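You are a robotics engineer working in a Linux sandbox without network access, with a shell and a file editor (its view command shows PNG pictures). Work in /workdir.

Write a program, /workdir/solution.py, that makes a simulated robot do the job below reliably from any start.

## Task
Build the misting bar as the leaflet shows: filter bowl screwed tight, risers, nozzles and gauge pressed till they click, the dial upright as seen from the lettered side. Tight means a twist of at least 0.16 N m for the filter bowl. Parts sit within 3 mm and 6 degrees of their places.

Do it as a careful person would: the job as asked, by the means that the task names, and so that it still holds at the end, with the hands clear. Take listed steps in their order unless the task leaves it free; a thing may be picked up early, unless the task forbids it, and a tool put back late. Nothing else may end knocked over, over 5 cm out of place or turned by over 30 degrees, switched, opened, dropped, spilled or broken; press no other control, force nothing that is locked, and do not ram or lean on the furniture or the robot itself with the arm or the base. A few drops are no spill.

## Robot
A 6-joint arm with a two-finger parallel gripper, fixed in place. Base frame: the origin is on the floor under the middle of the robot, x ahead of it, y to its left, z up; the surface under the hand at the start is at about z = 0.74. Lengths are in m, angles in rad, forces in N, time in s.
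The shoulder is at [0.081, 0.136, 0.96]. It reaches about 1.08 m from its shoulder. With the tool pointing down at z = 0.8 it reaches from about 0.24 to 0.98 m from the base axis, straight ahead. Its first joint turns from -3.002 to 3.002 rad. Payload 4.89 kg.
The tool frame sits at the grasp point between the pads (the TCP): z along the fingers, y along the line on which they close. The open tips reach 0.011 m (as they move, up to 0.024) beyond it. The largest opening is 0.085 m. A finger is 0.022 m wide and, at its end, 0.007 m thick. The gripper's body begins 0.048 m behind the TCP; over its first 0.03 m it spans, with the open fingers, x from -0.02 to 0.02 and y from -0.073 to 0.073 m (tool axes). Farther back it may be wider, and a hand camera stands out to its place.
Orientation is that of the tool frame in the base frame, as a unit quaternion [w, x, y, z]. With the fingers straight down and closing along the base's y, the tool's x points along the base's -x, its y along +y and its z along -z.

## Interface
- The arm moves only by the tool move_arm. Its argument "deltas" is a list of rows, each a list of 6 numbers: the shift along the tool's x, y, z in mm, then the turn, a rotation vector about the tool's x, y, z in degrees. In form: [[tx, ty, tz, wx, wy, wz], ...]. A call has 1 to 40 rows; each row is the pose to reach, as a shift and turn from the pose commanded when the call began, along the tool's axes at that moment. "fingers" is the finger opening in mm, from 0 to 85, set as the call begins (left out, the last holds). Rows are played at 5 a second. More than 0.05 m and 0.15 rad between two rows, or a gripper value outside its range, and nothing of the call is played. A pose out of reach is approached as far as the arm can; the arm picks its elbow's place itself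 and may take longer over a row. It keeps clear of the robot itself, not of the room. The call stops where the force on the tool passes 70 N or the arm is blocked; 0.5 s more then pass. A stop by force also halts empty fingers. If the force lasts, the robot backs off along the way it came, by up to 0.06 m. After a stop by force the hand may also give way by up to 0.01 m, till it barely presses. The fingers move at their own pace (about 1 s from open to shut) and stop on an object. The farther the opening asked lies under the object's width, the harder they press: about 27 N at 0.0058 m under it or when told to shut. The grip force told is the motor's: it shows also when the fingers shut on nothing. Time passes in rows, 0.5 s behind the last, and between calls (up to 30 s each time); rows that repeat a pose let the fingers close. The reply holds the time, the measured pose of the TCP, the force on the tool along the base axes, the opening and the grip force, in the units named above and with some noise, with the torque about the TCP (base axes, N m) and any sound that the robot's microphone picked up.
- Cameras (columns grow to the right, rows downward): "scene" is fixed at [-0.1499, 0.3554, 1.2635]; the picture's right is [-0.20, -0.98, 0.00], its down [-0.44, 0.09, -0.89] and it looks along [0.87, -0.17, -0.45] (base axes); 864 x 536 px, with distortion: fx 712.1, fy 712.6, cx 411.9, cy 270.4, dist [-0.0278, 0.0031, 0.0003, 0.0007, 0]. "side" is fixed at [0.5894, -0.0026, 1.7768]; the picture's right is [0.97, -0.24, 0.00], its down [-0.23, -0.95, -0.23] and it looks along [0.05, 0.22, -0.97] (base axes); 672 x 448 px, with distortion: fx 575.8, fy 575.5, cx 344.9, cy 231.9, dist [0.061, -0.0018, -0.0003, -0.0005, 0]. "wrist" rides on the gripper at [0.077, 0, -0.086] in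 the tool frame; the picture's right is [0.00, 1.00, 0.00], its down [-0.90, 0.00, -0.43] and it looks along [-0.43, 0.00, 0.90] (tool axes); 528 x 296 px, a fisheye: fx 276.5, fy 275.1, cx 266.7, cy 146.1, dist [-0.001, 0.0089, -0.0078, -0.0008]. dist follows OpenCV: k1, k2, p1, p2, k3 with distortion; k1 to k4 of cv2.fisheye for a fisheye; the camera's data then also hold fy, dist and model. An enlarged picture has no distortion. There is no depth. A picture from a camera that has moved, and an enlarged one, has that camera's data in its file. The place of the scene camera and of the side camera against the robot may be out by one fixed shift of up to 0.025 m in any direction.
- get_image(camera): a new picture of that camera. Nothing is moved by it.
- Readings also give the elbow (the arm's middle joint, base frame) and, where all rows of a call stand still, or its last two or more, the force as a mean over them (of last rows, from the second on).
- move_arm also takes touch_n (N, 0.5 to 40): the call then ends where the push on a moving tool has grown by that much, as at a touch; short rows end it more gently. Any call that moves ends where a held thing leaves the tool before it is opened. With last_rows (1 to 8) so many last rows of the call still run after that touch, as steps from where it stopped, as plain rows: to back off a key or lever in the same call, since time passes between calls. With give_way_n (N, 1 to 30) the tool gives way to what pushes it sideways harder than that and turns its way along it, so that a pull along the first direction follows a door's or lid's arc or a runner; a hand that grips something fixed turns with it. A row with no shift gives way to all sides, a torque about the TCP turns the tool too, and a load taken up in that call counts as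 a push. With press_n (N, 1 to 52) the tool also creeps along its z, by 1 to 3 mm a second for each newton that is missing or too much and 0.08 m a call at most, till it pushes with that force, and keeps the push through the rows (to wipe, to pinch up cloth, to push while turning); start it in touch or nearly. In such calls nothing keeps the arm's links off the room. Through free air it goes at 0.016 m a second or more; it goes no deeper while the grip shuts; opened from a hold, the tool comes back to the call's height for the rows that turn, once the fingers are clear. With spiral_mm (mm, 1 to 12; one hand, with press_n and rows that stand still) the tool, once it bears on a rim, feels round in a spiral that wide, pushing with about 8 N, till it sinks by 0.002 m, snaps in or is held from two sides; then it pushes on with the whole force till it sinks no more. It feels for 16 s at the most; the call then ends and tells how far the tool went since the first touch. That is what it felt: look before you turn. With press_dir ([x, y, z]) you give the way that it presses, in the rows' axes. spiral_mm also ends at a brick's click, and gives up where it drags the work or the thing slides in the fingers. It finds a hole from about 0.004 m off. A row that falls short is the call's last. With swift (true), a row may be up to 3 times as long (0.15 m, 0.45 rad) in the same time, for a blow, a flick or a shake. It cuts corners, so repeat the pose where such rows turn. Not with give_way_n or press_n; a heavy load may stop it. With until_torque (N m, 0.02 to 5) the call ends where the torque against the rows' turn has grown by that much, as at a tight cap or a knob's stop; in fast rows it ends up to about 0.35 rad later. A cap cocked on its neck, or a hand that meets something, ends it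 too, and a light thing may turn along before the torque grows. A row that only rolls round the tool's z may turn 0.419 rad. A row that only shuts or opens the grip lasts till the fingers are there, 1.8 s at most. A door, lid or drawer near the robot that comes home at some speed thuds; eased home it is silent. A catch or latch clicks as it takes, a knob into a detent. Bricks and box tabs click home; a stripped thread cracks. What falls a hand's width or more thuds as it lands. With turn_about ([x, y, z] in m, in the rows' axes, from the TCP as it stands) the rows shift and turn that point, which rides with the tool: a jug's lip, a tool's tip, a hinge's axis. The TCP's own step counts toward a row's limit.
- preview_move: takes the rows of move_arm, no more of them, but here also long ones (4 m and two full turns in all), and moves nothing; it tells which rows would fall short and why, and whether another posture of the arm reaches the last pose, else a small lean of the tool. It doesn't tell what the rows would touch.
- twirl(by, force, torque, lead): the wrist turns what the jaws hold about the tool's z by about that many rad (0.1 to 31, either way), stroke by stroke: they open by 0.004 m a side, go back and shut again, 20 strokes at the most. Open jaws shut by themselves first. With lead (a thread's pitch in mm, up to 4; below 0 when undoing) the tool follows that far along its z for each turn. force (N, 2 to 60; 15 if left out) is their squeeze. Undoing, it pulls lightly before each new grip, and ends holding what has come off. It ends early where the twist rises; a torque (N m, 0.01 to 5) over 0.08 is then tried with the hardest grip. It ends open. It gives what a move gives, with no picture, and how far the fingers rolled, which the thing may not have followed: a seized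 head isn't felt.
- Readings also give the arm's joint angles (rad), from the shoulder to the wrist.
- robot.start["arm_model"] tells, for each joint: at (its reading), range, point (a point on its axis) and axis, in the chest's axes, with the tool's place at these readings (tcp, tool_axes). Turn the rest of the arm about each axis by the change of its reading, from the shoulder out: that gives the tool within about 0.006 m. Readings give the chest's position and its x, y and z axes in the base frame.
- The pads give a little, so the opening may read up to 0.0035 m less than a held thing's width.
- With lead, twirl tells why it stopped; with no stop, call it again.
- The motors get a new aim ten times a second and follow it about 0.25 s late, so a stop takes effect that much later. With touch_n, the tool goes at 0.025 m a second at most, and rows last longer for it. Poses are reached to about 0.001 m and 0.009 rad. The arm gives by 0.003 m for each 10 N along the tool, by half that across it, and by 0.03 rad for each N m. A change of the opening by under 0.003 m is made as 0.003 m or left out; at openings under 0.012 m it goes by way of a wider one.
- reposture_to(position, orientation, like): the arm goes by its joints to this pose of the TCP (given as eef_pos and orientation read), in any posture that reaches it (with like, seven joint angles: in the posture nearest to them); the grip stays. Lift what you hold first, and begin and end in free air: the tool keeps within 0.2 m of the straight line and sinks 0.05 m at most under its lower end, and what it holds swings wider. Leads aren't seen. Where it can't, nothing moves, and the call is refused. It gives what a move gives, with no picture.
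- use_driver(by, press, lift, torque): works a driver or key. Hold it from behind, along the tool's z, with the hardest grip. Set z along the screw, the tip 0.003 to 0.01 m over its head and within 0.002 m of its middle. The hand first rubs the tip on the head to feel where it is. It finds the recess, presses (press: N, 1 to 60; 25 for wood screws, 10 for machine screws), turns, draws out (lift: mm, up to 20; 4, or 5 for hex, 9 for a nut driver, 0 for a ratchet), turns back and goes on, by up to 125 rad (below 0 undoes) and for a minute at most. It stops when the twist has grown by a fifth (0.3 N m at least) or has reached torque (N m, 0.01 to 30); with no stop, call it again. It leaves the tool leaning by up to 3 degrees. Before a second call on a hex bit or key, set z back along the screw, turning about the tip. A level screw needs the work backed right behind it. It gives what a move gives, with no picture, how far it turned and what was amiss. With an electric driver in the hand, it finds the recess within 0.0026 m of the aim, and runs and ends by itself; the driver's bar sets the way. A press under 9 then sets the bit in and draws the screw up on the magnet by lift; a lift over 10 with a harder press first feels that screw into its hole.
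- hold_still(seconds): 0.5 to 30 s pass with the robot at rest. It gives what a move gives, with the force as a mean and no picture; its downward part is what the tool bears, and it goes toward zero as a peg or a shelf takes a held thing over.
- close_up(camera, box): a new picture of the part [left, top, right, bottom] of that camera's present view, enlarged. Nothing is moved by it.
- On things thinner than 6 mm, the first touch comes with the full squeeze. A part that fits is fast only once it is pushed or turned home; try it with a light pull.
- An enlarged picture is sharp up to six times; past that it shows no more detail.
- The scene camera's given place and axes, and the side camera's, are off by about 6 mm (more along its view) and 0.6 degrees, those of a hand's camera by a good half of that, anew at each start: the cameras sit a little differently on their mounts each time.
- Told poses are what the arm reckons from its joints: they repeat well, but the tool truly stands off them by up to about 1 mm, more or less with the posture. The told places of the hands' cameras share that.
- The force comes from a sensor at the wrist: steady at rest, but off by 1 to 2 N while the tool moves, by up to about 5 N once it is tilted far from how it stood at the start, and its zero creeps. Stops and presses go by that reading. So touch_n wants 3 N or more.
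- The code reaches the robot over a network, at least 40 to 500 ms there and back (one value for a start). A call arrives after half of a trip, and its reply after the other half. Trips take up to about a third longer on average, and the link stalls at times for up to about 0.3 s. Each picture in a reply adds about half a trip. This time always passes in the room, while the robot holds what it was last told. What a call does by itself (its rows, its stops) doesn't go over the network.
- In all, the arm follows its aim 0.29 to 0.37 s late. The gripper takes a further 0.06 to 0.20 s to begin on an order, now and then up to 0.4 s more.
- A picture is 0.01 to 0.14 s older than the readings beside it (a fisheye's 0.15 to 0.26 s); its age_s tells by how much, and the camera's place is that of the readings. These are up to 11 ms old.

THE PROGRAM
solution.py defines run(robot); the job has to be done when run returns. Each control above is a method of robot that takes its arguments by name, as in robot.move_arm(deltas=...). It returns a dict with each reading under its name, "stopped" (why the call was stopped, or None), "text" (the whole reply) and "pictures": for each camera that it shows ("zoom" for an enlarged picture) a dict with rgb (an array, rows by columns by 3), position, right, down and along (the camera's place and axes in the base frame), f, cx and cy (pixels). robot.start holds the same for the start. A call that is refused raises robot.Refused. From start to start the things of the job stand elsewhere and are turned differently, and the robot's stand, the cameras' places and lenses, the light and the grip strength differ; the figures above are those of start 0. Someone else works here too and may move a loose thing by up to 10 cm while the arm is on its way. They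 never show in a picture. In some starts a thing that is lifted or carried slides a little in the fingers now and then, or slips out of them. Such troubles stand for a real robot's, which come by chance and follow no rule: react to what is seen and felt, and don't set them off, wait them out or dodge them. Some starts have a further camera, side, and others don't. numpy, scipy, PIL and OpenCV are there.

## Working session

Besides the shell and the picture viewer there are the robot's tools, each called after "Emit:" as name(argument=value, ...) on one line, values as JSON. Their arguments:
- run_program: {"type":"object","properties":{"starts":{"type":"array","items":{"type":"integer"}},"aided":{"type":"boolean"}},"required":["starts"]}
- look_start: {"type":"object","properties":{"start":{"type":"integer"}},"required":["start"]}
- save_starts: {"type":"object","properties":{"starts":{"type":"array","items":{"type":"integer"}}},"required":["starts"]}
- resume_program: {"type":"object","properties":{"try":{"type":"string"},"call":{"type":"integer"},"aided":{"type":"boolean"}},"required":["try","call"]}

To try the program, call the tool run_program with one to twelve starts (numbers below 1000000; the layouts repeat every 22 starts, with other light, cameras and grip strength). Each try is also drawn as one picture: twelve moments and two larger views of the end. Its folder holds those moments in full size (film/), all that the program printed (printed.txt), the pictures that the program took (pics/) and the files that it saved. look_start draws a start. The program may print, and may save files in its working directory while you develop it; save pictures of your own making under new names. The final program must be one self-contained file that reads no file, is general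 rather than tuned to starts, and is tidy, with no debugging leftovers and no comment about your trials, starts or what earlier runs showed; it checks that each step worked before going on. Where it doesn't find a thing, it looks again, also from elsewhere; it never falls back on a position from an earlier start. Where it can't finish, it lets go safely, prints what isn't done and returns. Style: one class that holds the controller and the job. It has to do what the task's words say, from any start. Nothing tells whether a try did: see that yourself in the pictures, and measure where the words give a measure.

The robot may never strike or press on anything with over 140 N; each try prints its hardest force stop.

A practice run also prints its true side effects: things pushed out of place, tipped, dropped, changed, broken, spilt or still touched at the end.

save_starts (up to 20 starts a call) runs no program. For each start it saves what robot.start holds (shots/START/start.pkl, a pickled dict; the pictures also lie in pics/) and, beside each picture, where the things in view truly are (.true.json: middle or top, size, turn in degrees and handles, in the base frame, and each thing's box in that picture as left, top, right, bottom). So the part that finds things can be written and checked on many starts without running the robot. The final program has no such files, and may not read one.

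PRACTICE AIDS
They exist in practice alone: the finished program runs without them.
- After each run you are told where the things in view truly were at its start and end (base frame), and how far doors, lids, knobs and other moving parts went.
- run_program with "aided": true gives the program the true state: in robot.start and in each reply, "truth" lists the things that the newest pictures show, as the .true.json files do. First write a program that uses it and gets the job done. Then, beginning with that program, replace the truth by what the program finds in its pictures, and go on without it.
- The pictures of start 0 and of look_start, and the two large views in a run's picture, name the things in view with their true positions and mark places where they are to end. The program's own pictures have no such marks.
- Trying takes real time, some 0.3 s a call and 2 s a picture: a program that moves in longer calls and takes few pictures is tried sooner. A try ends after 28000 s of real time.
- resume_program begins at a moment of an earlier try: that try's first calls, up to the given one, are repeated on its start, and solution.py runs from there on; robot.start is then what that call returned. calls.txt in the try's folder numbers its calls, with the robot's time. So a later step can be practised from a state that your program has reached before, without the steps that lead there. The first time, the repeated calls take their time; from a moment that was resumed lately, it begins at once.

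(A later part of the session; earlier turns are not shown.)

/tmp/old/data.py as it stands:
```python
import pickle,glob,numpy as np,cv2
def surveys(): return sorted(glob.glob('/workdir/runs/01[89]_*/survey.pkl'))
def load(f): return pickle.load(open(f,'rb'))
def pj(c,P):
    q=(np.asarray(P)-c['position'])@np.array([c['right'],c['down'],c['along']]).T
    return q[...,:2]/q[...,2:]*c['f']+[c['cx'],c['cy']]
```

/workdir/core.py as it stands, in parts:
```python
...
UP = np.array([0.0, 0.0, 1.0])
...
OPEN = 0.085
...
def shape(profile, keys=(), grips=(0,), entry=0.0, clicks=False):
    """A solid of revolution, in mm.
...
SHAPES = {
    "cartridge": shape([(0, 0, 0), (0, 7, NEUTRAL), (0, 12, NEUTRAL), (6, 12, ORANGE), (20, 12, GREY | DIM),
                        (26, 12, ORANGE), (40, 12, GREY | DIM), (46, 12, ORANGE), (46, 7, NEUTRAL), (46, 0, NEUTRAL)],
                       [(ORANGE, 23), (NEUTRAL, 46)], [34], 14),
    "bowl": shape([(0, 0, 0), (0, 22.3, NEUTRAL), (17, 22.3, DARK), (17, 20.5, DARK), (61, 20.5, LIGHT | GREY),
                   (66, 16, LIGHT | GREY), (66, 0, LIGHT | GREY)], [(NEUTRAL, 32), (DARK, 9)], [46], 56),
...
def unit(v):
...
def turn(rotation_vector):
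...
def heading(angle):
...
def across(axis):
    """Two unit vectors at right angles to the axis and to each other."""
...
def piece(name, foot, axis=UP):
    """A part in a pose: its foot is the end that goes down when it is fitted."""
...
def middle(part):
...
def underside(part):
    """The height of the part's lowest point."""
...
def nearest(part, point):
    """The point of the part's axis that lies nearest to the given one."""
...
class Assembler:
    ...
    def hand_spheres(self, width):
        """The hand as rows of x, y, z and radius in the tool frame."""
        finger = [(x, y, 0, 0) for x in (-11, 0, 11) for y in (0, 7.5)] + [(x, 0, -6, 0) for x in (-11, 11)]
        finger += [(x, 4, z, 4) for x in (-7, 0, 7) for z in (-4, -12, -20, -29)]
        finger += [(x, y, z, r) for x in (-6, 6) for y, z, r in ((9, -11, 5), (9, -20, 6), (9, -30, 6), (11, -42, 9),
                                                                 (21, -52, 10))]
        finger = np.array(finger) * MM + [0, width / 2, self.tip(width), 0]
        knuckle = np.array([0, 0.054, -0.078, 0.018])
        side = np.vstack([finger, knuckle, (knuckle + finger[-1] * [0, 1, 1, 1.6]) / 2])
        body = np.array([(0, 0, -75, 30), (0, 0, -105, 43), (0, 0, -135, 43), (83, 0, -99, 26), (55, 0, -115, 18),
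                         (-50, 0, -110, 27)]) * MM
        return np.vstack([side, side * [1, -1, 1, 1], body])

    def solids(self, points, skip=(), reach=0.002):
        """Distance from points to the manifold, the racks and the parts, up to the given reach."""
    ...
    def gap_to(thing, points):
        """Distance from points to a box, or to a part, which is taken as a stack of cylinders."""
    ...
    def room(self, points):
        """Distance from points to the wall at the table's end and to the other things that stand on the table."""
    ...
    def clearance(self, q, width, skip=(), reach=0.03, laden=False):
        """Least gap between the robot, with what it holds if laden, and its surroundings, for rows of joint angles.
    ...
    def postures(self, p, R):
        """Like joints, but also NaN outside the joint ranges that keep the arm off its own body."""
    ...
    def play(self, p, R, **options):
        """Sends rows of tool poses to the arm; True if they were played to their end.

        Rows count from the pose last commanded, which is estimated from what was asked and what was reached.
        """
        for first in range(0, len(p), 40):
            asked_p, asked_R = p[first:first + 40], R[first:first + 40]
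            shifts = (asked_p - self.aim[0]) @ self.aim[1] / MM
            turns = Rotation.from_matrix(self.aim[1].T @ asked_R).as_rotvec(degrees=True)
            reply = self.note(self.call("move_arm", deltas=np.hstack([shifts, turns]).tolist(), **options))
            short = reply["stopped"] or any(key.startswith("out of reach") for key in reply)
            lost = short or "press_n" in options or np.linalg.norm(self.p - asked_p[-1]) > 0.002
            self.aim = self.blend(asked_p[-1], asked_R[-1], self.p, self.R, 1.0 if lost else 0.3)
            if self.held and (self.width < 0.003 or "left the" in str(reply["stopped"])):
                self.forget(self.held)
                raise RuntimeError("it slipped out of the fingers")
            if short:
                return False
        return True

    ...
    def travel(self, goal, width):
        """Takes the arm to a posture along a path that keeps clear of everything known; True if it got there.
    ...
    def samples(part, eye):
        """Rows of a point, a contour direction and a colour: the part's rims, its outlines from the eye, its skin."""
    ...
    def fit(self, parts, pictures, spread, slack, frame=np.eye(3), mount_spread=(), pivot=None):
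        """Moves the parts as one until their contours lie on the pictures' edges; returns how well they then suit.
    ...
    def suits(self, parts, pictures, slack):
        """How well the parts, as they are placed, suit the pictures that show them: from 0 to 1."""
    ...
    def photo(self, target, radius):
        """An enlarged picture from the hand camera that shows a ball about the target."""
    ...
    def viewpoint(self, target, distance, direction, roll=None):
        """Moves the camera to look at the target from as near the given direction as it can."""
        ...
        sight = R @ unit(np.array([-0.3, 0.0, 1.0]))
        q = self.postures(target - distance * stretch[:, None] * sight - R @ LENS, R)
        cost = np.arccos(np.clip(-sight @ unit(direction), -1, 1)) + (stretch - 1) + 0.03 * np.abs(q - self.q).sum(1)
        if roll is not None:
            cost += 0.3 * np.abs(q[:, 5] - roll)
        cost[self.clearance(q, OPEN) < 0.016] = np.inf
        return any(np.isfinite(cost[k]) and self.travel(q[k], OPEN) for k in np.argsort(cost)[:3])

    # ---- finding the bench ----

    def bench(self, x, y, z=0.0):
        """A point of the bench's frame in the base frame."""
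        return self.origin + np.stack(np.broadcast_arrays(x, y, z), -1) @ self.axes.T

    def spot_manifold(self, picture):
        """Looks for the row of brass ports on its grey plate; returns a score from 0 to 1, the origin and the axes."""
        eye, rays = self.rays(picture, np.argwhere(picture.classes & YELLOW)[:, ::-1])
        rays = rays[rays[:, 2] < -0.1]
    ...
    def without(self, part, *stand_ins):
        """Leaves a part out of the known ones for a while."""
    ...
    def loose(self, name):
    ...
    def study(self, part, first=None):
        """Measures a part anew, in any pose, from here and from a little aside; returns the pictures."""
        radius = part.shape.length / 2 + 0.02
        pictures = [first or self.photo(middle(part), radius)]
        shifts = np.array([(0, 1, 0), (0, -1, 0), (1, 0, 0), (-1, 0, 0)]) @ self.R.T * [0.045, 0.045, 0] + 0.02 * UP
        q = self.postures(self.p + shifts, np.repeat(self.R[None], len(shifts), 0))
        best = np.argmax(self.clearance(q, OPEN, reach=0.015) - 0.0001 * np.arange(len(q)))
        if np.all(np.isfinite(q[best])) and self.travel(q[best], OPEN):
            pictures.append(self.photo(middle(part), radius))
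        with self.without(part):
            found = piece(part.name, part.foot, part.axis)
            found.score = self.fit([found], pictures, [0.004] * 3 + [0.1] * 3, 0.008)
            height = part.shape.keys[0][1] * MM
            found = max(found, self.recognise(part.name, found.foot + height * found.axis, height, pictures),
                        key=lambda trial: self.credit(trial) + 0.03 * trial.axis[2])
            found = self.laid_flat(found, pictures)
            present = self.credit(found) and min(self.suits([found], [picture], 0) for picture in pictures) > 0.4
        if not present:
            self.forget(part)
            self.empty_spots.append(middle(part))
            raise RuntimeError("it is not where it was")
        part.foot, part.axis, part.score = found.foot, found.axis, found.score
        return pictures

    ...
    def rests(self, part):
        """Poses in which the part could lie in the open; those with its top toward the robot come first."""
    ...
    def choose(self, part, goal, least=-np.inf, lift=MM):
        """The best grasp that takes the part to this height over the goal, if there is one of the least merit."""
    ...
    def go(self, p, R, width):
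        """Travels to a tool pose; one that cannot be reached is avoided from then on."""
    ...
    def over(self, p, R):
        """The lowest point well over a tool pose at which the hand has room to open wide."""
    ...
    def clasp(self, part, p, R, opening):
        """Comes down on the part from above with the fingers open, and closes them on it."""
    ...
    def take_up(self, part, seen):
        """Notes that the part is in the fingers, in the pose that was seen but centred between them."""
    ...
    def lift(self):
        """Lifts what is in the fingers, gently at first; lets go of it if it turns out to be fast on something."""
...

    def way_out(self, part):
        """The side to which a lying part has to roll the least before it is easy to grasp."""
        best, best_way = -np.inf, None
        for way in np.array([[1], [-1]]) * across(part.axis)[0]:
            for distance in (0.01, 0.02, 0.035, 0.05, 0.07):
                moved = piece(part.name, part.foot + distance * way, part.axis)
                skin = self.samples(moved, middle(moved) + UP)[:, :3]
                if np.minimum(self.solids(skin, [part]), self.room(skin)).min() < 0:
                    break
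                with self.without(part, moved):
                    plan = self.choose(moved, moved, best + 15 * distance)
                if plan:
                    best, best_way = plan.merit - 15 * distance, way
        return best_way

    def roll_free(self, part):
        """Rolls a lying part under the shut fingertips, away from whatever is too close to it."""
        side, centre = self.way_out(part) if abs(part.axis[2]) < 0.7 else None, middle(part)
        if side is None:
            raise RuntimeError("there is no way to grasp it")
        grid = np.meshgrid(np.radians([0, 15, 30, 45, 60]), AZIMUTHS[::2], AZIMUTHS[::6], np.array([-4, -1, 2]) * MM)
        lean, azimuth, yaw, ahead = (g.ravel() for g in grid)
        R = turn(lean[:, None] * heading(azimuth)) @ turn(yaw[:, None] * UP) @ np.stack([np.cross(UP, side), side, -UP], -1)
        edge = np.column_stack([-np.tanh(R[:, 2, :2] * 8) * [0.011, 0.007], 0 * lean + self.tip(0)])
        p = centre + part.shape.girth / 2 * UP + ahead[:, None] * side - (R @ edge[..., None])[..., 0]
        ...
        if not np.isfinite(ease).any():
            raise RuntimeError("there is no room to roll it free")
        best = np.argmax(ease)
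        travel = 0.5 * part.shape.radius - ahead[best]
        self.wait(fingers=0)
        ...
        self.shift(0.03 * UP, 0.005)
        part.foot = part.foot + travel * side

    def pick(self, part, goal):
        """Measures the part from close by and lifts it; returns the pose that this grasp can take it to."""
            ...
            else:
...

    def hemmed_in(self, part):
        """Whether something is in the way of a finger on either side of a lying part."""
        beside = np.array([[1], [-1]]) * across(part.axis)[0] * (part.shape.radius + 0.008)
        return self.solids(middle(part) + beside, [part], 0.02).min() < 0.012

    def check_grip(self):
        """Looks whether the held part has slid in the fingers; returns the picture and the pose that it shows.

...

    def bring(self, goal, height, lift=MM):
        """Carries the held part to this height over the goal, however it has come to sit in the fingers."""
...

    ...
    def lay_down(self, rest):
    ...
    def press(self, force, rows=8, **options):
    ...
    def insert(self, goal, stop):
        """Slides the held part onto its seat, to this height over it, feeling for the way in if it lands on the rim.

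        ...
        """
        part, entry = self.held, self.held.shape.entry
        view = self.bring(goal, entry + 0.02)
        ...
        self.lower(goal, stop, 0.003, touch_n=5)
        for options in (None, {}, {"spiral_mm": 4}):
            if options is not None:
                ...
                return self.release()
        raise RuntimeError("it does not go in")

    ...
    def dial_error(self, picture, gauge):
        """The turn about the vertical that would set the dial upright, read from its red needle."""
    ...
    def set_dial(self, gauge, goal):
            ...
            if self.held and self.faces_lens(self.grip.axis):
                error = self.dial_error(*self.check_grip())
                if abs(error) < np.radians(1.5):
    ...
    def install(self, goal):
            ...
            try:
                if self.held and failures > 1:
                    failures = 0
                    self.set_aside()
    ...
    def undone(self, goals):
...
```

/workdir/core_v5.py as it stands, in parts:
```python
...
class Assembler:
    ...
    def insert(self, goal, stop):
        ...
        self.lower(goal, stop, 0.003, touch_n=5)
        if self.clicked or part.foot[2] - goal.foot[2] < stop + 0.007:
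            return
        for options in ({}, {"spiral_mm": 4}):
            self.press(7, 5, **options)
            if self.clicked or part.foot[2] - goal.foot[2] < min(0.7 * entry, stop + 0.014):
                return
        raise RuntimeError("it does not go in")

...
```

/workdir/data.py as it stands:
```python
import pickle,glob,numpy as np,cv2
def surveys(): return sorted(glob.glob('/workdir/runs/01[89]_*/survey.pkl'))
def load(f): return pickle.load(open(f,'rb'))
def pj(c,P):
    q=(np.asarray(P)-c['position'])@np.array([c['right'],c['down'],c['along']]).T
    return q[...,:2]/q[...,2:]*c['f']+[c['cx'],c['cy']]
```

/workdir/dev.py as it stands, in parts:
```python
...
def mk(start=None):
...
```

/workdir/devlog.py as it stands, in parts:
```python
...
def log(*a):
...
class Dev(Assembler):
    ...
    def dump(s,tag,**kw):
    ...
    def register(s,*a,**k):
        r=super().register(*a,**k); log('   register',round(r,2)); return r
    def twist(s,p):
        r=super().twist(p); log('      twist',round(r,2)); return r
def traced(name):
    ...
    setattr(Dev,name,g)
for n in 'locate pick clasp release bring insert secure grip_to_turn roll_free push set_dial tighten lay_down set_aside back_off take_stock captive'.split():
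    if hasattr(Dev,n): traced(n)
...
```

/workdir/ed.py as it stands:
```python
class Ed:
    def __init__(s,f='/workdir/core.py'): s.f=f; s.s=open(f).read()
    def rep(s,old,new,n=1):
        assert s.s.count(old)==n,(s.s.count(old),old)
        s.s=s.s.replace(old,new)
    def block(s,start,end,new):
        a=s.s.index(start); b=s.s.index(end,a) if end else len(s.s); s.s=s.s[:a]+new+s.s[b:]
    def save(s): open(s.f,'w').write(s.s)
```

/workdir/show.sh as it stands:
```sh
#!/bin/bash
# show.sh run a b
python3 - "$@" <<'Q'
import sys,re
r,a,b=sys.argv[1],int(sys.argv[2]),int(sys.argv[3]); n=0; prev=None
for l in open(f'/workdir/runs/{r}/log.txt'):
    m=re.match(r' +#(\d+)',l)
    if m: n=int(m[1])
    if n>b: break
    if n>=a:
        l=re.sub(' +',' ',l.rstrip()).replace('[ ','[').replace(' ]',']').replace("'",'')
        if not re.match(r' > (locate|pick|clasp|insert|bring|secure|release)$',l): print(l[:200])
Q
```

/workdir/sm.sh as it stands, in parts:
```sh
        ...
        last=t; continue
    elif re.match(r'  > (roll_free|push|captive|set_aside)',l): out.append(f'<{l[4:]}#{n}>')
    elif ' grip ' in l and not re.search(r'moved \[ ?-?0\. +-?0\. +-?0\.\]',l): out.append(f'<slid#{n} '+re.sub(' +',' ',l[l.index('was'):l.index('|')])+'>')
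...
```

```bash
cd /workdir && cp core.py core_v6.py && cat > e1.py <<'E'
from ed import Ed
e=Ed()
e.rep("knuckle = np.array([0, 0.054, -0.078, 0.018])","knuckle = np.array([0, 0.046 + 0.008 * np.sqrt(width / OPEN), -0.078, 0.018])")
# insert
e.block('        """Slides the held part onto its seat, to this height','        part, entry = self.held','''        """Slides the held part onto its seat, to this height over it, feeling for the way if it lands on the rim."""
''')
e.block("        for options in (None, {}, {\"spiral_mm\": 4}):","        raise RuntimeError(\"it does not go in\")",'''        if self.clicked or part.foot[2] - goal.foot[2] < stop + 0.007:
            return
        for options in ({}, {"spiral_mm": 4}):
            self.press(7, 5, **options)
            if self.clicked or part.foot[2] - goal.foot[2] < min(0.7 * entry, stop + 0.014):
                return
''')
# sidestep
e.rep('''        shifts = np.array([(0, 1, 0), (0, -1, 0), (1, 0, 0), (-1, 0, 0)]) @ self.R.T * [0.045, 0.045, 0] + 0.02 * UP
        q = self.postures(self.p + shifts, np.repeat(self.R[None], len(shifts), 0))
        best = np.argmax(self.clearance(q, OPEN, reach=0.015) - 0.0001 * np.arange(len(q)))
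        if np.all(np.isfinite(q[best])) and self.travel(q[best], OPEN):
''','''        if self.sidestep(0.045, OPEN):
''')
e.rep('''    # ---- finding the bench ----
''','''    def sidestep(self, distance, width):
        """Moves the hand a little up and aside, for a second view; True if it did."""
        shifts = np.array([(0, 1, 0), (0, -1, 0), (1, 0, 0), (-1, 0, 0)]) @ self.R.T * [1, 1, 0] * distance + 0.02 * UP
        q = self.postures(self.p + shifts, np.repeat(self.R[None], len(shifts), 0))
        best = np.argmax(self.clearance(q, width, [self.held], 0.015, bool(self.held)) - 0.0001 * np.arange(len(q)))
        return np.all(np.isfinite(q[best])) and self.travel(q[best], width)

    # ---- finding the bench ----
''')
e.block("    def check_grip(self):","    def bring(self",'''    def grip_photo(self):
        """A picture of the held part in which only edges count, since the fingers shade its colours."""
        picture = self.photo(middle(self.held), self.held.shape.length / 2 + 0.015)
        picture.classes = ~np.zeros_like(picture.classes)
        return picture

    def fit_grip(self, pictures):
        """The pose of the held part that the pictures show, and whether it has slid in the fingers.

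        The clear bowl has too few edges to tell.
        """
        part = self.held
        pivot = nearest(part, self.p + 0.01 * self.R[:, 2])
        sight = unit(pivot - pictures[0].position)

        def merit(trial):
            slide = np.linalg.norm(nearest(trial, pivot) - pivot) + abs((trial.foot - part.foot) @ part.axis)
            return trial.score - 5 * slide - 0.2 * np.linalg.norm(trial.axis - part.axis)

        with self.without(part):
            still = piece(part.name, part.foot, part.axis)
            still.score = self.fit([still], pictures, [0.0005] * 3 + [0.005] * 3, 0.001, self.R, pivot=pivot)
            trials = [piece(part.name, pivot + depth * sight + swing @ (part.foot - pivot), swing @ part.axis)
                      for depth in (-0.005, 0.0, 0.005)
                      for swing in turn(np.radians(np.arange(-20, 21, 5))[:, None] * self.R[:, 1])]
            for trial in trials:
                trial.score = self.suits([trial], pictures, 0.009)
            trials = sorted(trials, key=merit)[-4:]
            for trial in trials:
                spread = [0.004, 0.0007, 0.004, 0.005, 0.05, 0.005]
                trial.score = self.fit([trial], pictures, spread, 0.009, self.R, pivot=pivot)
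        best = max(trials, key=merit)
        pictures[0].still, pictures[0].best = still, best  # DEV
        slid = merit(best) > still.score + 0.05 and part.name != "bowl"
        return best if slid else still, slid

    def check_grip(self, free=True):
        """Looks whether the held part has slid in the fingers; returns the picture and the pose that it shows.

        What lies behind the part can pass for it. So a hand that is free to move looks from a second place too.
        """
        picture = self.grip_photo()
        seen, slid = self.fit_grip([picture])
        if slid and free:
            start, first = self.aim, (self.p, self.R)
            self.sidestep(0.02, self.width)
            views = [(picture, *first), (self.grip_photo(), self.p, self.R)]
            self.go(*start, self.width)
            for view, p, R in views:
                view.position, view.axes = self.p + self.R @ R.T @ (view.position - p), view.axes @ R @ self.R.T
            seen, slid = self.fit_grip([view for view, _, _ in views])
        if slid:
            self.take_up(self.held, seen)
        return picture, seen

''')
e.rep("error = self.dial_error(*self.check_grip())","error = self.dial_error(*self.check_grip(free=False))")
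e.block("    def way_out(self, part):","    def roll_free",'''    def way_out(self, part):
        """The side to which a lying part has to roll the least before it is easy to grasp, or else has most room."""
        best, best_way = -np.inf, None
        for way in np.array([[1], [-1]]) * across(part.axis)[0]:
            for distance in (0.01, 0.02, 0.035, 0.05, 0.07):
                moved = piece(part.name, part.foot + distance * way, part.axis)
                skin = self.samples(moved, middle(moved) + UP)[:, :3]
                if np.minimum(self.solids(skin, [part]), self.room(skin)).min() < 0:
                    break
                with self.without(part, moved):
                    plan = self.choose(moved, moved, best + 15 * distance)
                merit = plan.merit - 15 * distance if plan else distance - 9
                if merit > best:
                    best, best_way = merit, way
        return best_way

''')
e.block("    def pick(self, part, goal):","    def hemmed_in",'''    def obstacle(self, part):
        """A loose part that can be taken away and without which this one is easy to grasp, or None."""
        others = [other for other in self.parts if not other.seated and other is not part]
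        gaps = [self.gap_to(part, middle(other)) for other in others]
        for other in (others[k] for k in np.argsort(gaps) if gaps[k] < 0.07):
            with self.without(other):
                freed = self.choose(part, part, -0.6)
            if freed and self.choose(other, other, -1.2):
                return other
        return None

    def pick(self, part, goal, clearing=True):
        """Measures the part from close by and lifts it; returns the pose that this grasp can take it to.

        Where it cannot be grasped well, what is in the way is laid aside, or the part is rolled into the open.
        """
        plan = self.plan(part, goal)
        for attempt in range(7):
            if plan:
                self.go(self.over(plan.p, plan.R), plan.R, OPEN)
            else:
                self.viewpoint(middle(part), 0.22, UP)
            self.study(part)
            plan = self.plan(part, goal)
            if plan is None or plan.merit < -0.6 and abs(part.axis[2]) < 0.5 and attempt < 2 and self.hemmed_in(part):
                other = self.obstacle(part) if clearing else None
                if other:
                    self.lay_down(self.pick(other, self.rests(other)[0], clearing=False))
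                else:
                    self.roll_free(part)
                plan = self.plan(part, goal)
            elif np.trace(self.R.T @ plan.R) > 1 + 2 * np.cos(0.6) or attempt > 2:
                self.clasp(part, plan.p, plan.R, plan.opening)
                self.lift()
                return plan.goal
        raise RuntimeError("there is no way to grasp it")

''')
e.save()
E
python3 e1.py && cat t_roll.py; sed -n '/def install/,/def back_off/p' core.py | head -5
```

```text
from dev import *
import pickle,sys
for i in map(int,sys.argv[1:]):
    A=pickle.load(open(f'/tmp/A{i}.pkl','rb')); d=data.load(data.surveys()[i]); t=time.time(); A.stops=[]; A.dead_ends=[]; B=mk(); A.steps,A.bar=B.steps,B.bar
    A.parts=[piece(p.name,p.foot,p.axis) for p in map(truth_part,d['truth']) if p]; A.origin[2]=0.74; A.place_manifold(A.origin,A.axes)
    for p in A.parts:
        if abs(p.axis[2])<0.2: p.foot[2]=0.74+p.shape.radius
    A.aim=A.p,A.R; out=[]
    for step in A.steps:
      for goal in step:
        name=goal.name; p=A.loose(name)[0]; s=''
        for k in range(7):
            pl=A.plan(p,goal)
            if pl is None or pl.merit<-0.6 and abs(p.axis[2])<0.5 and k<2 and A.hemmed_in(p):
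                w=A.way_out(p) if abs(p.axis[2])<0.7 else None
                if w is None: s+='X'; break
                p.foot=p.foot+w*0.8*p.shape.radius; s+='+' if w@across(p.axis)[0]>0 else '-'
            else: break
        if pl is None: out.append(name+' FAIL'+s)
        elif s or pl.merit<-0.5 or pl.goal is not goal: out.append(f"{name[0]}{name.split()[-1][:3]}:{s}{pl.merit:.1f}"+('' if pl.goal is goal else '*'))
        p.foot,p.axis,p.seated=goal.foot,UP,True
    print(i,*out,round(time.time()-t),flush=True)
    def install(self, goal):
        """Tries to fit a part of the goal's kind in the goal's pose, and ends with an empty hand.

        A part that stands in its seat but will not go home is taken out again at every other try.
        """
```

```bash
cd /workdir && cat > t_drop.py <<'E'
from dev import *
import pickle,sys,glob
from multiprocessing import Pool
def load(f):
    A=mk(); A.__dict__.update(pickle.load(open(f,'rb')))
    for p in A.parts+A.fittings+sum(A.steps,[]): p.shape=SHAPES[p.name]
    return A
def free(A,p):
    skin=A.samples(p,middle(p)+UP)[:,:3]; return np.minimum(A.solids(skin,[p]),A.room(skin)).min()>-0.0003
def roll(A,p,way,dist):
    for _ in range(int(dist/0.001)):
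        p.foot=p.foot+way*0.001
        if not free(A,p): p.foot=p.foot-way*0.001; break
    for _ in range(40):
        p.foot=p.foot-UP*0.001
        if not free(A,p) or underside(p)<A.origin[2]-0.0005: p.foot=p.foot+UP*0.001; break
def one(seed):
    rng=np.random.default_rng(seed)
    run=rng.choice(sorted(glob.glob('runs/026_start[23]0[1-5]')+['runs/026_start213']))
    cks=sorted(glob.glob(run+'/ck_*.pkl'),key=lambda f:int(f.split('_')[-1][:-4])); A=load(cks[rng.integers(len(cks))])
    goal=[g for s in A.steps for g in A.undone(s)][0]; p=A.loose(goal.name)[0]; L=p.shape.length
    mode=rng.choice(['table','table','ledge']) if p.shape.radius<0.013 else 'table'
    for _ in range(500):
        if mode=='table':
            p.axis=heading(np.array(rng.uniform(0,6.28))); c=A.bench(rng.uniform(-0.25,0.2),rng.uniform(-0.16,0.12),p.shape.radius)
        else:
            p.axis=A.axes@heading(np.array(rng.normal(0,0.4)+np.pi*rng.integers(2))); c=A.bench(rng.uniform(-0.17,0.15),rng.choice([-1,1])*rng.uniform(0.025,0.043),p.shape.radius+0.008)
        p.foot=c-p.axis*L/2
        if free(A,p): break
    if mode=='table': roll(A,p,across(p.axis)[0],rng.uniform(0,0.08))
    pos=np.round((middle(p)-A.origin)@A.axes*1e3).astype(int); ang=round(np.degrees(np.arctan2(*(p.axis@A.axes)[1::-1]))); s=''; t=time.time(); ok=False
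    for k in range(9):
        pl=A.plan(p,goal)
        if pl is None or pl.merit<-0.6 and abs(p.axis[2])<0.5 and k<2 and A.hemmed_in(p):
            o=A.obstacle(p)
            if o:
                q=A.plan(o,A.rests(o)[0])
                if q is None: s+='N'; break
                o.foot,o.axis=q.goal.foot,q.goal.axis; s+='o'; continue
            w=A.way_out(p)
            A.wait=A.go=A.shift=lambda *a,**k:True; f=p.foot
            try: A.roll_free(p)
            except RuntimeError as e: s+='X' if 'room' in str(e) else 'W'; ok=pl is not None; s+='(plan)'*ok; ok=False; break
            p.foot=f; roll(A,p,w,rng.uniform(0.6,2.5)*p.shape.radius); s+='r'
        else: ok=True; s+=f'{pl.merit:.1f}'+('' if pl.goal is goal else '*'); break
    return seed,ok,p.name,mode,pos,ang,s,round(time.time()-t)
if __name__=='__main__':
    seeds=range(int(sys.argv[1]),int(sys.argv[2])) if len(sys.argv)==3 else map(int,sys.argv[2:])
    with Pool(2) as pool: R=pool.map(one,seeds,1)
    print(len(R),'ok',sum(r[1] for r in R),'rolled',sum('r' in r[6] for r in R),'moved',sum('o' in r[6] for r in R))
    for r in R:
        if not r[1] or len(sys.argv)!=3: print(*r)
    print([r[6] for r in R if r[1] and ('r' in r[6] or 'o' in r[6])])
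E
export OMP_NUM_THREADS=1; time python3 t_drop.py 0 100
```

```text
100 ok 90 rolled 38 moved 0
4 False green nozzle ledge [-17  39  19] -175 X 6
22 False blue riser table [133  70   7] -5 rrrrX 13
50 False red nozzle ledge [142  37  19] -165 X 6
57 False strainer ledge [62 31 14] -27 X 4
59 False strainer ledge [141  42  14] -2 rrrrrX 12
67 False green riser table [120  55   7] 4 rrrrrrrrr 25
69 False strainer ledge [65 40 14] -119 X 6
85 False cartridge ledge [-5 43 20] 4 rW 9
96 False strainer ledge [-13  37  14] 161 rrX 11
99 False strainer ledge [141  35  14] -179 rrrrrrX 13
['r0.3*', 'rrr0.6*', 'r-0.2*', 'rrrr0.1*', 'r0.6*', 'rr-0.3*', 'r-0.1*', 'rrr0.1*', 'rrrr0.0*', 'r-0.3*', 'r-0.5*', 'rr-0.0*', 'r0.4*', 'r-0.1*', 'rrrr-0.1*', 'rr-0.1', 'r0.5*', 'r-0.1', 'r0.3*', 'rr0.1', 'rr-0.9*', 'r-0.3', 'rr0.4*', 'r0.3*', 'r-0.1', 'rrr-0.5*', 'r0.2*', 'r-0.5*', 'r0.5*', 'rrrrrr0.1*', 'r-0.5*', 'rr-0.4']
real	3m56.893s
user	7m35.989s
sys	0m8.046s
```

```bash
cd /workdir && cat > e2.py <<'E'
from ed import Ed
e=Ed()
e.rep('''        """Rolls a lying part under the shut fingertips, away from whatever is too close to it."""''','''        """Rolls a lying part under the shut fingertips, away from whatever is too close to it; True if it could."""''')
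e.rep('''        if side is None:
            raise RuntimeError("there is no way to grasp it")
''','''        if side is None:
            return False
''')
e.rep('''            raise RuntimeError("there is no room to roll it free")
''','''            return False
''')
e.rep('''        part.foot = part.foot + travel * side
''','''        part.foot = part.foot + travel * side
        return True
''')
e.block("    def obstacle(self, part):","    def pick(self",'''    def clear_around(self, part):
        """Lays aside a loose part that keeps the hand from this one; True if there was such a part."""
        others = [other for other in self.parts if not other.seated and other is not part]
        gaps = [self.gap_to(part, middle(other)) for other in others]
        for other in (others[k] for k in np.argsort(gaps) if gaps[k] < 0.07):
            with self.without(other):
                freed = self.choose(part, part, -0.6)
            if freed and self.choose(other, other, -1.2):
                self.lay_down(self.pick(other, self.rests(other)[0], clearing=False))
                return True
        return False

''')
e.block("            if plan is None or plan.merit < -0.6 and","            elif np.trace(self.R.T @ plan.R)",'''            cramped = plan is None or plan.merit < -0.6 and attempt < 2 and self.hemmed_in(part)
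            if cramped and (clearing and self.clear_around(part) or self.roll_free(part)):
                plan = self.plan(part, goal)
            elif plan is None:
                break
''')
e.rep('''        """Whether something is in the way of a finger on either side of a lying part."""''','''        """Whether the part is lying and something is in the way of a finger on either side of it."""''')
e.rep("        return self.solids(middle(part) + beside, [part], 0.02).min() < 0.012","        return abs(part.axis[2]) < 0.5 and self.solids(middle(part) + beside, [part], 0.02).min() < 0.012")
e.rep('''                if self.held and failures > 1:
''','''                if self.held and (failures > 1 or self.held.name != name):
''')
e.save()
e=Ed('/workdir/devlog.py')
e.rep("roll_free push","roll_free clear_around push")
e.rep('''r=super().register(*a,**k); log(''','''r=super().register(*a,**k)
        if s.keep and s.distances is not None and a[0]: s.dump('register',pics=a[0],part=s.fittings[0],before=s.fittings[0])
        log(''')
e.save()
E
python3 e2.py; sed -i 's/(roll_free|push|captive|set_aside)/(roll_free|clear_around|push|captive|set_aside)/' sm.sh
cat > solution.py <<'E'
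import sys; sys.path.insert(0,'/workdir')
import devlog
def run(robot): devlog.run(robot,ck='/workdir/runs/026_start210/ck_275.pkl',only=2,keep=True)
E
sed -n '273,277p' runs/026_start210/calls.txt | cut -c1-150; grep -n CHECKPOINT runs/026_start209/log.txt | tail -4
```

```text
273 605.4 s close_up
274 607.2 s move_arm
275 607.4 s close_up
276 614.0 s move_arm
277 614.2 s close_up
335:CHECKPOINT 227
419:CHECKPOINT 286
535:CHECKPOINT 357
638:CHECKPOINT 411
```

Emit:
resume_program(try="026_start210", call=275, aided=true)

```text
start 210: the program ran to its end; ended at 721 s after 57 calls; force stops 0; side effects: none; picture: runs/027_start210/film.png
truly, at the start (base frame, m): nozzle strainer middle [0.257, 0.817, 0.752], turned 30.0 degrees; nozzle strainer middle [0.538, 0.65, 0.752], turned -15.0 degrees; nozzle strainer middle [0.371, 0.823, 0.752], turned 86.0 degrees; nozzle strainer middle [0.565, 0.545, 0.752], turned 69.0 degrees; filter cartridge middle [0.643, 0.582, 0.763], turned -106.0 degrees; blue riser middle [0.258, 0.6, 0.799], turned 0.0 degrees; blue mist nozzle middle [0.178, 0.682, 0.751], turned 0.0 degrees; red riser middle [0.154, 0.6, 0.784], turned 0.0 degrees; red mist nozzle middle [0.217, 0.865, 0.751], turned -77.0 degrees; green riser middle [0.206, 0.6, 0.807], turned 0.0 degrees; green mist nozzle middle [0.375, 0.642, 0.751], turned 96.0 degrees; yellow riser middle [0.31, 0.6, 0.792], turned 0.0 degrees; yellow mist nozzle middle [0.306, 0.84, 0.751], turned 145.0 degrees; pressure gauge middle [0.277, 0.521, 0.761], turned -160.0 degrees; filter bowl middle [0.704, 0.701, 0.762], turned 44.0 degrees; misting manifold middle [0.432, 0.73, 0.77], turned 0.0 degrees
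truly, at the end (base frame, m): nozzle strainer middle [0.257, 0.817, 0.752], turned 30.0 degrees; nozzle strainer middle [0.538, 0.65, 0.752], turned -15.0 degrees; nozzle strainer middle [0.371, 0.823, 0.752], turned 86.0 degrees; nozzle strainer middle [0.334, 0.729, 0.844], turned 98.0 degrees; filter cartridge middle [0.566, 0.73, 0.809], turned -84.0 degrees; blue riser middle [0.279, 0.73, 0.828], turned 0.0 degrees; blue mist nozzle middle [0.178, 0.682, 0.751], turned 0.0 degrees; red riser middle [0.334, 0.73, 0.813], turned -15.0 degrees; red mist nozzle middle [0.217, 0.865, 0.751], turned -77.0 degrees; green riser middle [0.389, 0.73, 0.835], turned -134.0 degrees; green mist nozzle middle [0.383, 0.636, 0.751], turned -11.0 degrees; yellow riser middle [0.444, 0.73, 0.82], turned 0.0 degrees; yellow mist nozzle middle [0.306, 0.84, 0.751], turned 145.0 degrees; pressure gauge middle [0.502, 0.73, 0.799], turned 0.0 degrees; filter bowl middle [0.566, 0.73, 0.809], turned -119.0 degrees; misting manifold middle [0.431, 0.73, 0.77], turned 0.0 degrees
calls 332 pics 15 clock 720 real 84 cpu 11
```

```bash
cd /workdir && ./sm.sh 027_start210; grep "plan " runs/027_start210/log.txt | cut -c1-120; cat > solution.py <<'E'
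import sys; sys.path.insert(0,'/workdir')
import devlog
def run(robot): devlog.run(robot,ck='/workdir/runs/026_start209/ck_357.pkl',keep=True)
E
```

```text
== 027_start210
<slid#305 was err[-3.7 -0.4 -0.5] 5d moved [4.6 0. 7.2] phi 59.9 err[-0.7 -0.3 -0.5] 2d > gris690 str30
   plan None 3.0s
   plan merit -0.75 phi 75 tilt 15 open 22 VIA green riser foot[-281.9  101.7    7. ] ax[-0.11 -0.99  0.  ] sc0.00 0.3s
   plan merit -0.76 phi 75 tilt 15 open 22 VIA green riser foot[-281.9  101.7    7. ] ax[-0.11 -0.99  0.  ] sc0.00 0.5s
   plan merit -0.07 phi 75 tilt 15 open 28  0.1s
   plan merit -0.21 phi 60 tilt 30 open 28  0.1s
   plan merit 0.44 phi 0 tilt 2 open 26  0.7s
   plan merit 0.50 phi -0 tilt 0 open 26  0.5s
```

Emit:
resume_program(try="026_start209", call=357, aided=true)

```text
start 209: the program ran to its end; ended at 968 s after 150 calls; force stops 0; side effects: none; picture: runs/028_start209/film.png
truly, at the start (base frame, m): nozzle strainer middle [0.366, 0.648, 0.752], turned -18.0 degrees; nozzle strainer middle [0.558, 0.549, 0.752], turned 129.0 degrees; nozzle strainer middle [0.484, 0.81, 0.752], turned -61.0 degrees; nozzle strainer middle [0.621, 0.664, 0.752], turned 97.0 degrees; filter cartridge middle [0.607, 0.613, 0.763], turned 50.0 degrees; blue riser middle [0.208, 0.6, 0.799], turned 0.0 degrees; blue mist nozzle middle [0.194, 0.824, 0.751], turned 79.0 degrees; red riser middle [0.104, 0.6, 0.784], turned 0.0 degrees; red mist nozzle middle [0.262, 0.846, 0.751], turned 6.0 degrees; green riser middle [0.156, 0.6, 0.807], turned 0.0 degrees; green mist nozzle middle [0.2, 0.543, 0.751], turned 167.0 degrees; yellow riser middle [0.26, 0.6, 0.792], turned 0.0 degrees; yellow mist nozzle middle [0.292, 0.499,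 0.751], turned 136.0 degrees; pressure gauge middle [0.065, 0.517, 0.761], turned -108.0 degrees; filter bowl middle [0.557, 0.823, 0.762], turned -178.0 degrees; pumice jug middle [-0.041, 0.606, 0.803], turned -90.0 degrees
truly, at the end (base frame, m): nozzle strainer middle [0.395, 0.73, 0.859], turned -18.0 degrees; nozzle strainer middle [0.23, 0.73, 0.874], turned 158.0 degrees; nozzle strainer middle [0.214, 0.561, 0.745], turned 23.0 degrees; nozzle strainer middle [0.285, 0.73, 0.844], turned 112.0 degrees; filter cartridge middle [0.517, 0.729, 0.809], turned 65.0 degrees; blue riser middle [0.23, 0.73, 0.828], turned 0.0 degrees; blue mist nozzle middle [0.194, 0.824, 0.751], turned 79.0 degrees; red riser middle [0.285, 0.73, 0.813], turned -15.0 degrees; red mist nozzle middle [0.262, 0.846, 0.751], turned 6.0 degrees; green riser middle [0.34, 0.73, 0.835], turned -15.0 degrees; green mist nozzle middle [0.198, 0.537, 0.751], turned -102.0 degrees; yellow riser middle [0.395, 0.73, 0.82], turned 0.0 degrees; yellow mist nozzle middle [0.292, 0.499, 0.751], turned 136.0 degrees; pressure gauge middle [0.453, 0.73, 0.799], turned 0.0 degrees; filter bowl middle [0.517, 0.729, 0.809], turned -40.0 degrees; misting manifold middle [0.382, 0.73, 0.77], turned 0.0 degrees
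strainer: there is no way to grasp it
strainer: there is no way to grasp it
strainer: there is no way to grasp it
strainer: there is no way to grasp it
strainer: there is no way to grasp it
strainer: there is no way to grasp it
strainer: there is no way to grasp it
strainer: there is no way to grasp it
strainer: there is no way to grasp it
strainer: there is no way to grasp it
strainer: there is no way to grasp it
strainer: there is no way to grasp it
strainer: there is no way to grasp it
strainer: there is no way to grasp it
strainer: there is no way to grasp it
strainer: there is no way to grasp it
strainer: there is no way to grasp it
strainer: there is no way to grasp it
strainer: there is no way to grasp it
strainer: there is no way to grasp it
strainer: there is no way to grasp it
strainer: there is no way to grasp it
strainer: there is no way to grasp it
strainer: there is no way to grasp it
Not fitted: strainer, red nozzle, yellow nozzle, blue nozzle, green nozzle.
calls 507 pics 72 clock 968 real 437 cpu 110
```

```bash
cd /workdir && ./show.sh 028_start209 357 375 | cut -c1-160; f=$(ls runs/028_start209/ov/*study.jpg | sed -n 2p); cp $f pics/m.jpg; echo $f
```

```text
 #358 t697 n9 {fingers: 85.0} [-129.5 -147.1 122.7] F [0.2 -0.1 -0.2] Tz -0.01 w 85.2
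 #360 t699 n3 {fingers: 85.0} [-151.8 -107.9 143.3] F [-0.2 0.1 -1.4] Tz 0.0 w 85.2
 study strainer foot[-160.5 -178.9 5.8] ax[-0.72 0.7 0.] sc0.71 err[1.4 0.8 0.3] 92d
 plan None 2.1s
 > clear_around
 > roll_free
 #362 t704 n1 {fingers: 0.0} [-151.9 -107.8 143.2] F [-0.2 0.3 -1.4] Tz 0.0 w 0.0
 #363 t706 n6 {fingers: 0.0} [-165.3 -168.6 67.7] F [0.6 -0.6 0.] Tz 0.02 w 0.0
 #364 t710 n18 {touch_n: 4.0} [-164.9 -168.9 33.9] F [-0.4 -0.4 1.1] Tz 0.04 w 0.0
 #365 t712 n3 {press_n: 5.0} [-159.3 -163.3 31.4] F [-0.7 -3. -0.5] Tz 0.06 w 0.0
 #366 t714 n7 [-159.4 -163. 61.8] F [0.4 -1.2 -0.1] Tz 0.03 w 0.0
 plan None 1.4s
 #367 t717 n6 {fingers: 85.0} [-127.1 -144.6 123.1] F [0.2 0.4 -1.] Tz -0.02 w 85.2
 #369 t719 n3 {fingers: 85.0} [-149.8 -105.9 143.5] F [0.3 0.5 0.] Tz -0.01 w 85.2
 study strainer foot[-160.1 -177.7 2.5] ax[-0.62 0.76 0.2] sc0.73 err[1.1 0.7 0.3] 103d
 plan None 1.2s
 > clear_around
 > roll_free
 ! pick there is no way to grasp it
 > back_off
 plan None 1.2s
 #371 t723 n3 {fingers: 85.0} [-128.1 -145.8 121.8] F [-0.2 1.3 -0.3] Tz 0.03 w 85.2
 #373 t725 n3 {fingers: 85.0} [-150.6 -106.6 141.6] F [0.9 0.1 -0.6] Tz -0.06 w 85.2
 study strainer foot[-159.7 -177.7 2.1] ax[-0.62 0.76 0.2] sc0.73 err[1.4 0.7 -0.] 103d
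 plan None 1.8s
 > clear_around
 > roll_free
 ! pick there is no way to grasp it
 > back_off
 plan None 1.7s
 #375 t730 n3 {fingers: 85.0} [-127.5 -146. 121.3] F [0.2 0.5 -0.7] Tz -0.01 w 85.2
runs/028_start209/ov/0361_study.jpg
```

View /workdir/pics/m.jpg

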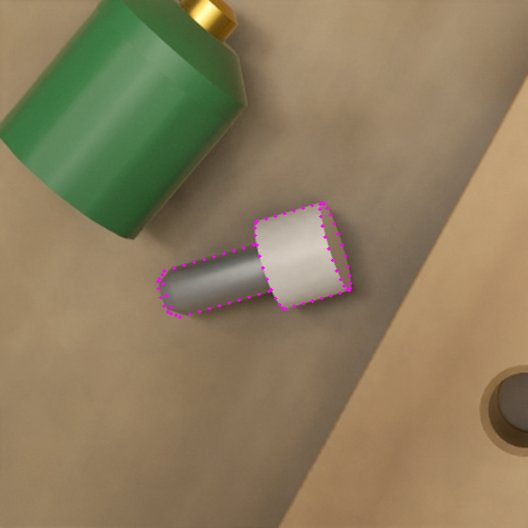

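```bash
cd /workdir && cat > e3.py <<'E'
from ed import Ed
e=Ed()
e.block("    def clear_around(self, part):","    def pick(self",'''    def clear_around(self, part):
        """Lays aside the nearest loose part that leaves no room for a finger beside this one; True if there was one."""
        others = [other for other in self.parts if not other.seated and other is not part]
        gaps = [self.gap_to(part, self.samples(other, middle(part))[:, :3]).min() for other in others]
        for other in (others[k] for k in np.argsort(gaps) if gaps[k] < 0.018):
            if self.choose(other, other):
                self.lay_down(self.pick(other, self.rests(other)[0], clearing=False))
                return True
        return False

''')
e.save()
E
python3 e3.py
```

```text
(no output)
```

Emit:
resume_program(try="026_start209", call=357, aided=true)

```text
start 209: the program ran to its end; ended at 985 s after 150 calls; force stops 0; side effects: none; picture: runs/029_start209/film.png
truly, at the start (base frame, m): nozzle strainer middle [0.366, 0.648, 0.752], turned -18.0 degrees; nozzle strainer middle [0.558, 0.549, 0.752], turned 129.0 degrees; nozzle strainer middle [0.484, 0.81, 0.752], turned -61.0 degrees; nozzle strainer middle [0.621, 0.664, 0.752], turned 97.0 degrees; filter cartridge middle [0.607, 0.613, 0.763], turned 50.0 degrees; blue riser middle [0.208, 0.6, 0.799], turned 0.0 degrees; blue mist nozzle middle [0.194, 0.824, 0.751], turned 79.0 degrees; red riser middle [0.104, 0.6, 0.784], turned 0.0 degrees; red mist nozzle middle [0.262, 0.846, 0.751], turned 6.0 degrees; green riser middle [0.156, 0.6, 0.807], turned 0.0 degrees; green mist nozzle middle [0.2, 0.543, 0.751], turned 167.0 degrees; yellow riser middle [0.26, 0.6, 0.792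], turned 0.0 degrees; yellow mist nozzle middle [0.292, 0.499, 0.751], turned 136.0 degrees; pressure gauge middle [0.065, 0.517, 0.761], turned -108.0 degrees; filter bowl middle [0.557, 0.823, 0.762], turned -178.0 degrees; pumice jug middle [-0.041, 0.606, 0.803], turned -90.0 degrees
truly, at the end (base frame, m): nozzle strainer middle [0.395, 0.73, 0.859], turned -18.0 degrees; nozzle strainer middle [0.23, 0.73, 0.874], turned 159.0 degrees; nozzle strainer middle [0.34, 0.73, 0.889], turned 107.0 degrees; nozzle strainer middle [0.285, 0.73, 0.844], turned 112.0 degrees; filter cartridge middle [0.517, 0.729, 0.809], turned 65.0 degrees; blue riser middle [0.23, 0.73, 0.828], turned 0.0 degrees; blue mist nozzle middle [0.23, 0.73, 0.881], turned -71.0 degrees; red riser middle [0.285, 0.73, 0.813], turned -15.0 degrees; red mist nozzle middle [0.285, 0.73, 0.851], turned -68.0 degrees; green riser middle [0.34, 0.73, 0.835], turned -15.0 degrees; green mist nozzle middle [0.339, 0.73, 0.896], turned -174.0 degrees; yellow riser middle [0.395, 0.73, 0.82], turned 0.0 degrees; yellow mist nozzle middle [0.395, 0.73, 0.866], turned -103.0 degrees; pressure gauge middle [0.453, 0.73, 0.799], turned 0.0 degrees; filter bowl middle [0.517, 0.729, 0.809], turned -40.0 degrees; misting manifold middle [0.382, 0.73, 0.77], turned 0.0 degrees
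The misting bar is built.
calls 507 pics 36 clock 984 real 461 cpu 34
```

```bash
cd /workdir && ./sm.sh 029_start209 && cp core.py core_v7.py && cat > solution.py <<'E'
import sys; sys.path.insert(0,'/workdir')
import devlog
def run(robot): devlog.run(robot,keep=True)
E
python3 -c "import core" && grep -n "def clear_around" core.py; df -h /workdir | tail -1
```

```text
== 029_start209
<clear_around#360> <clear_around#377> <roll_free#377> str823 rnoz48 ynoz38 bnoz37 gnoz37
1298:    def clear_around(self, part):
/dev/vda        252G  9.8G   72G  13% /
```

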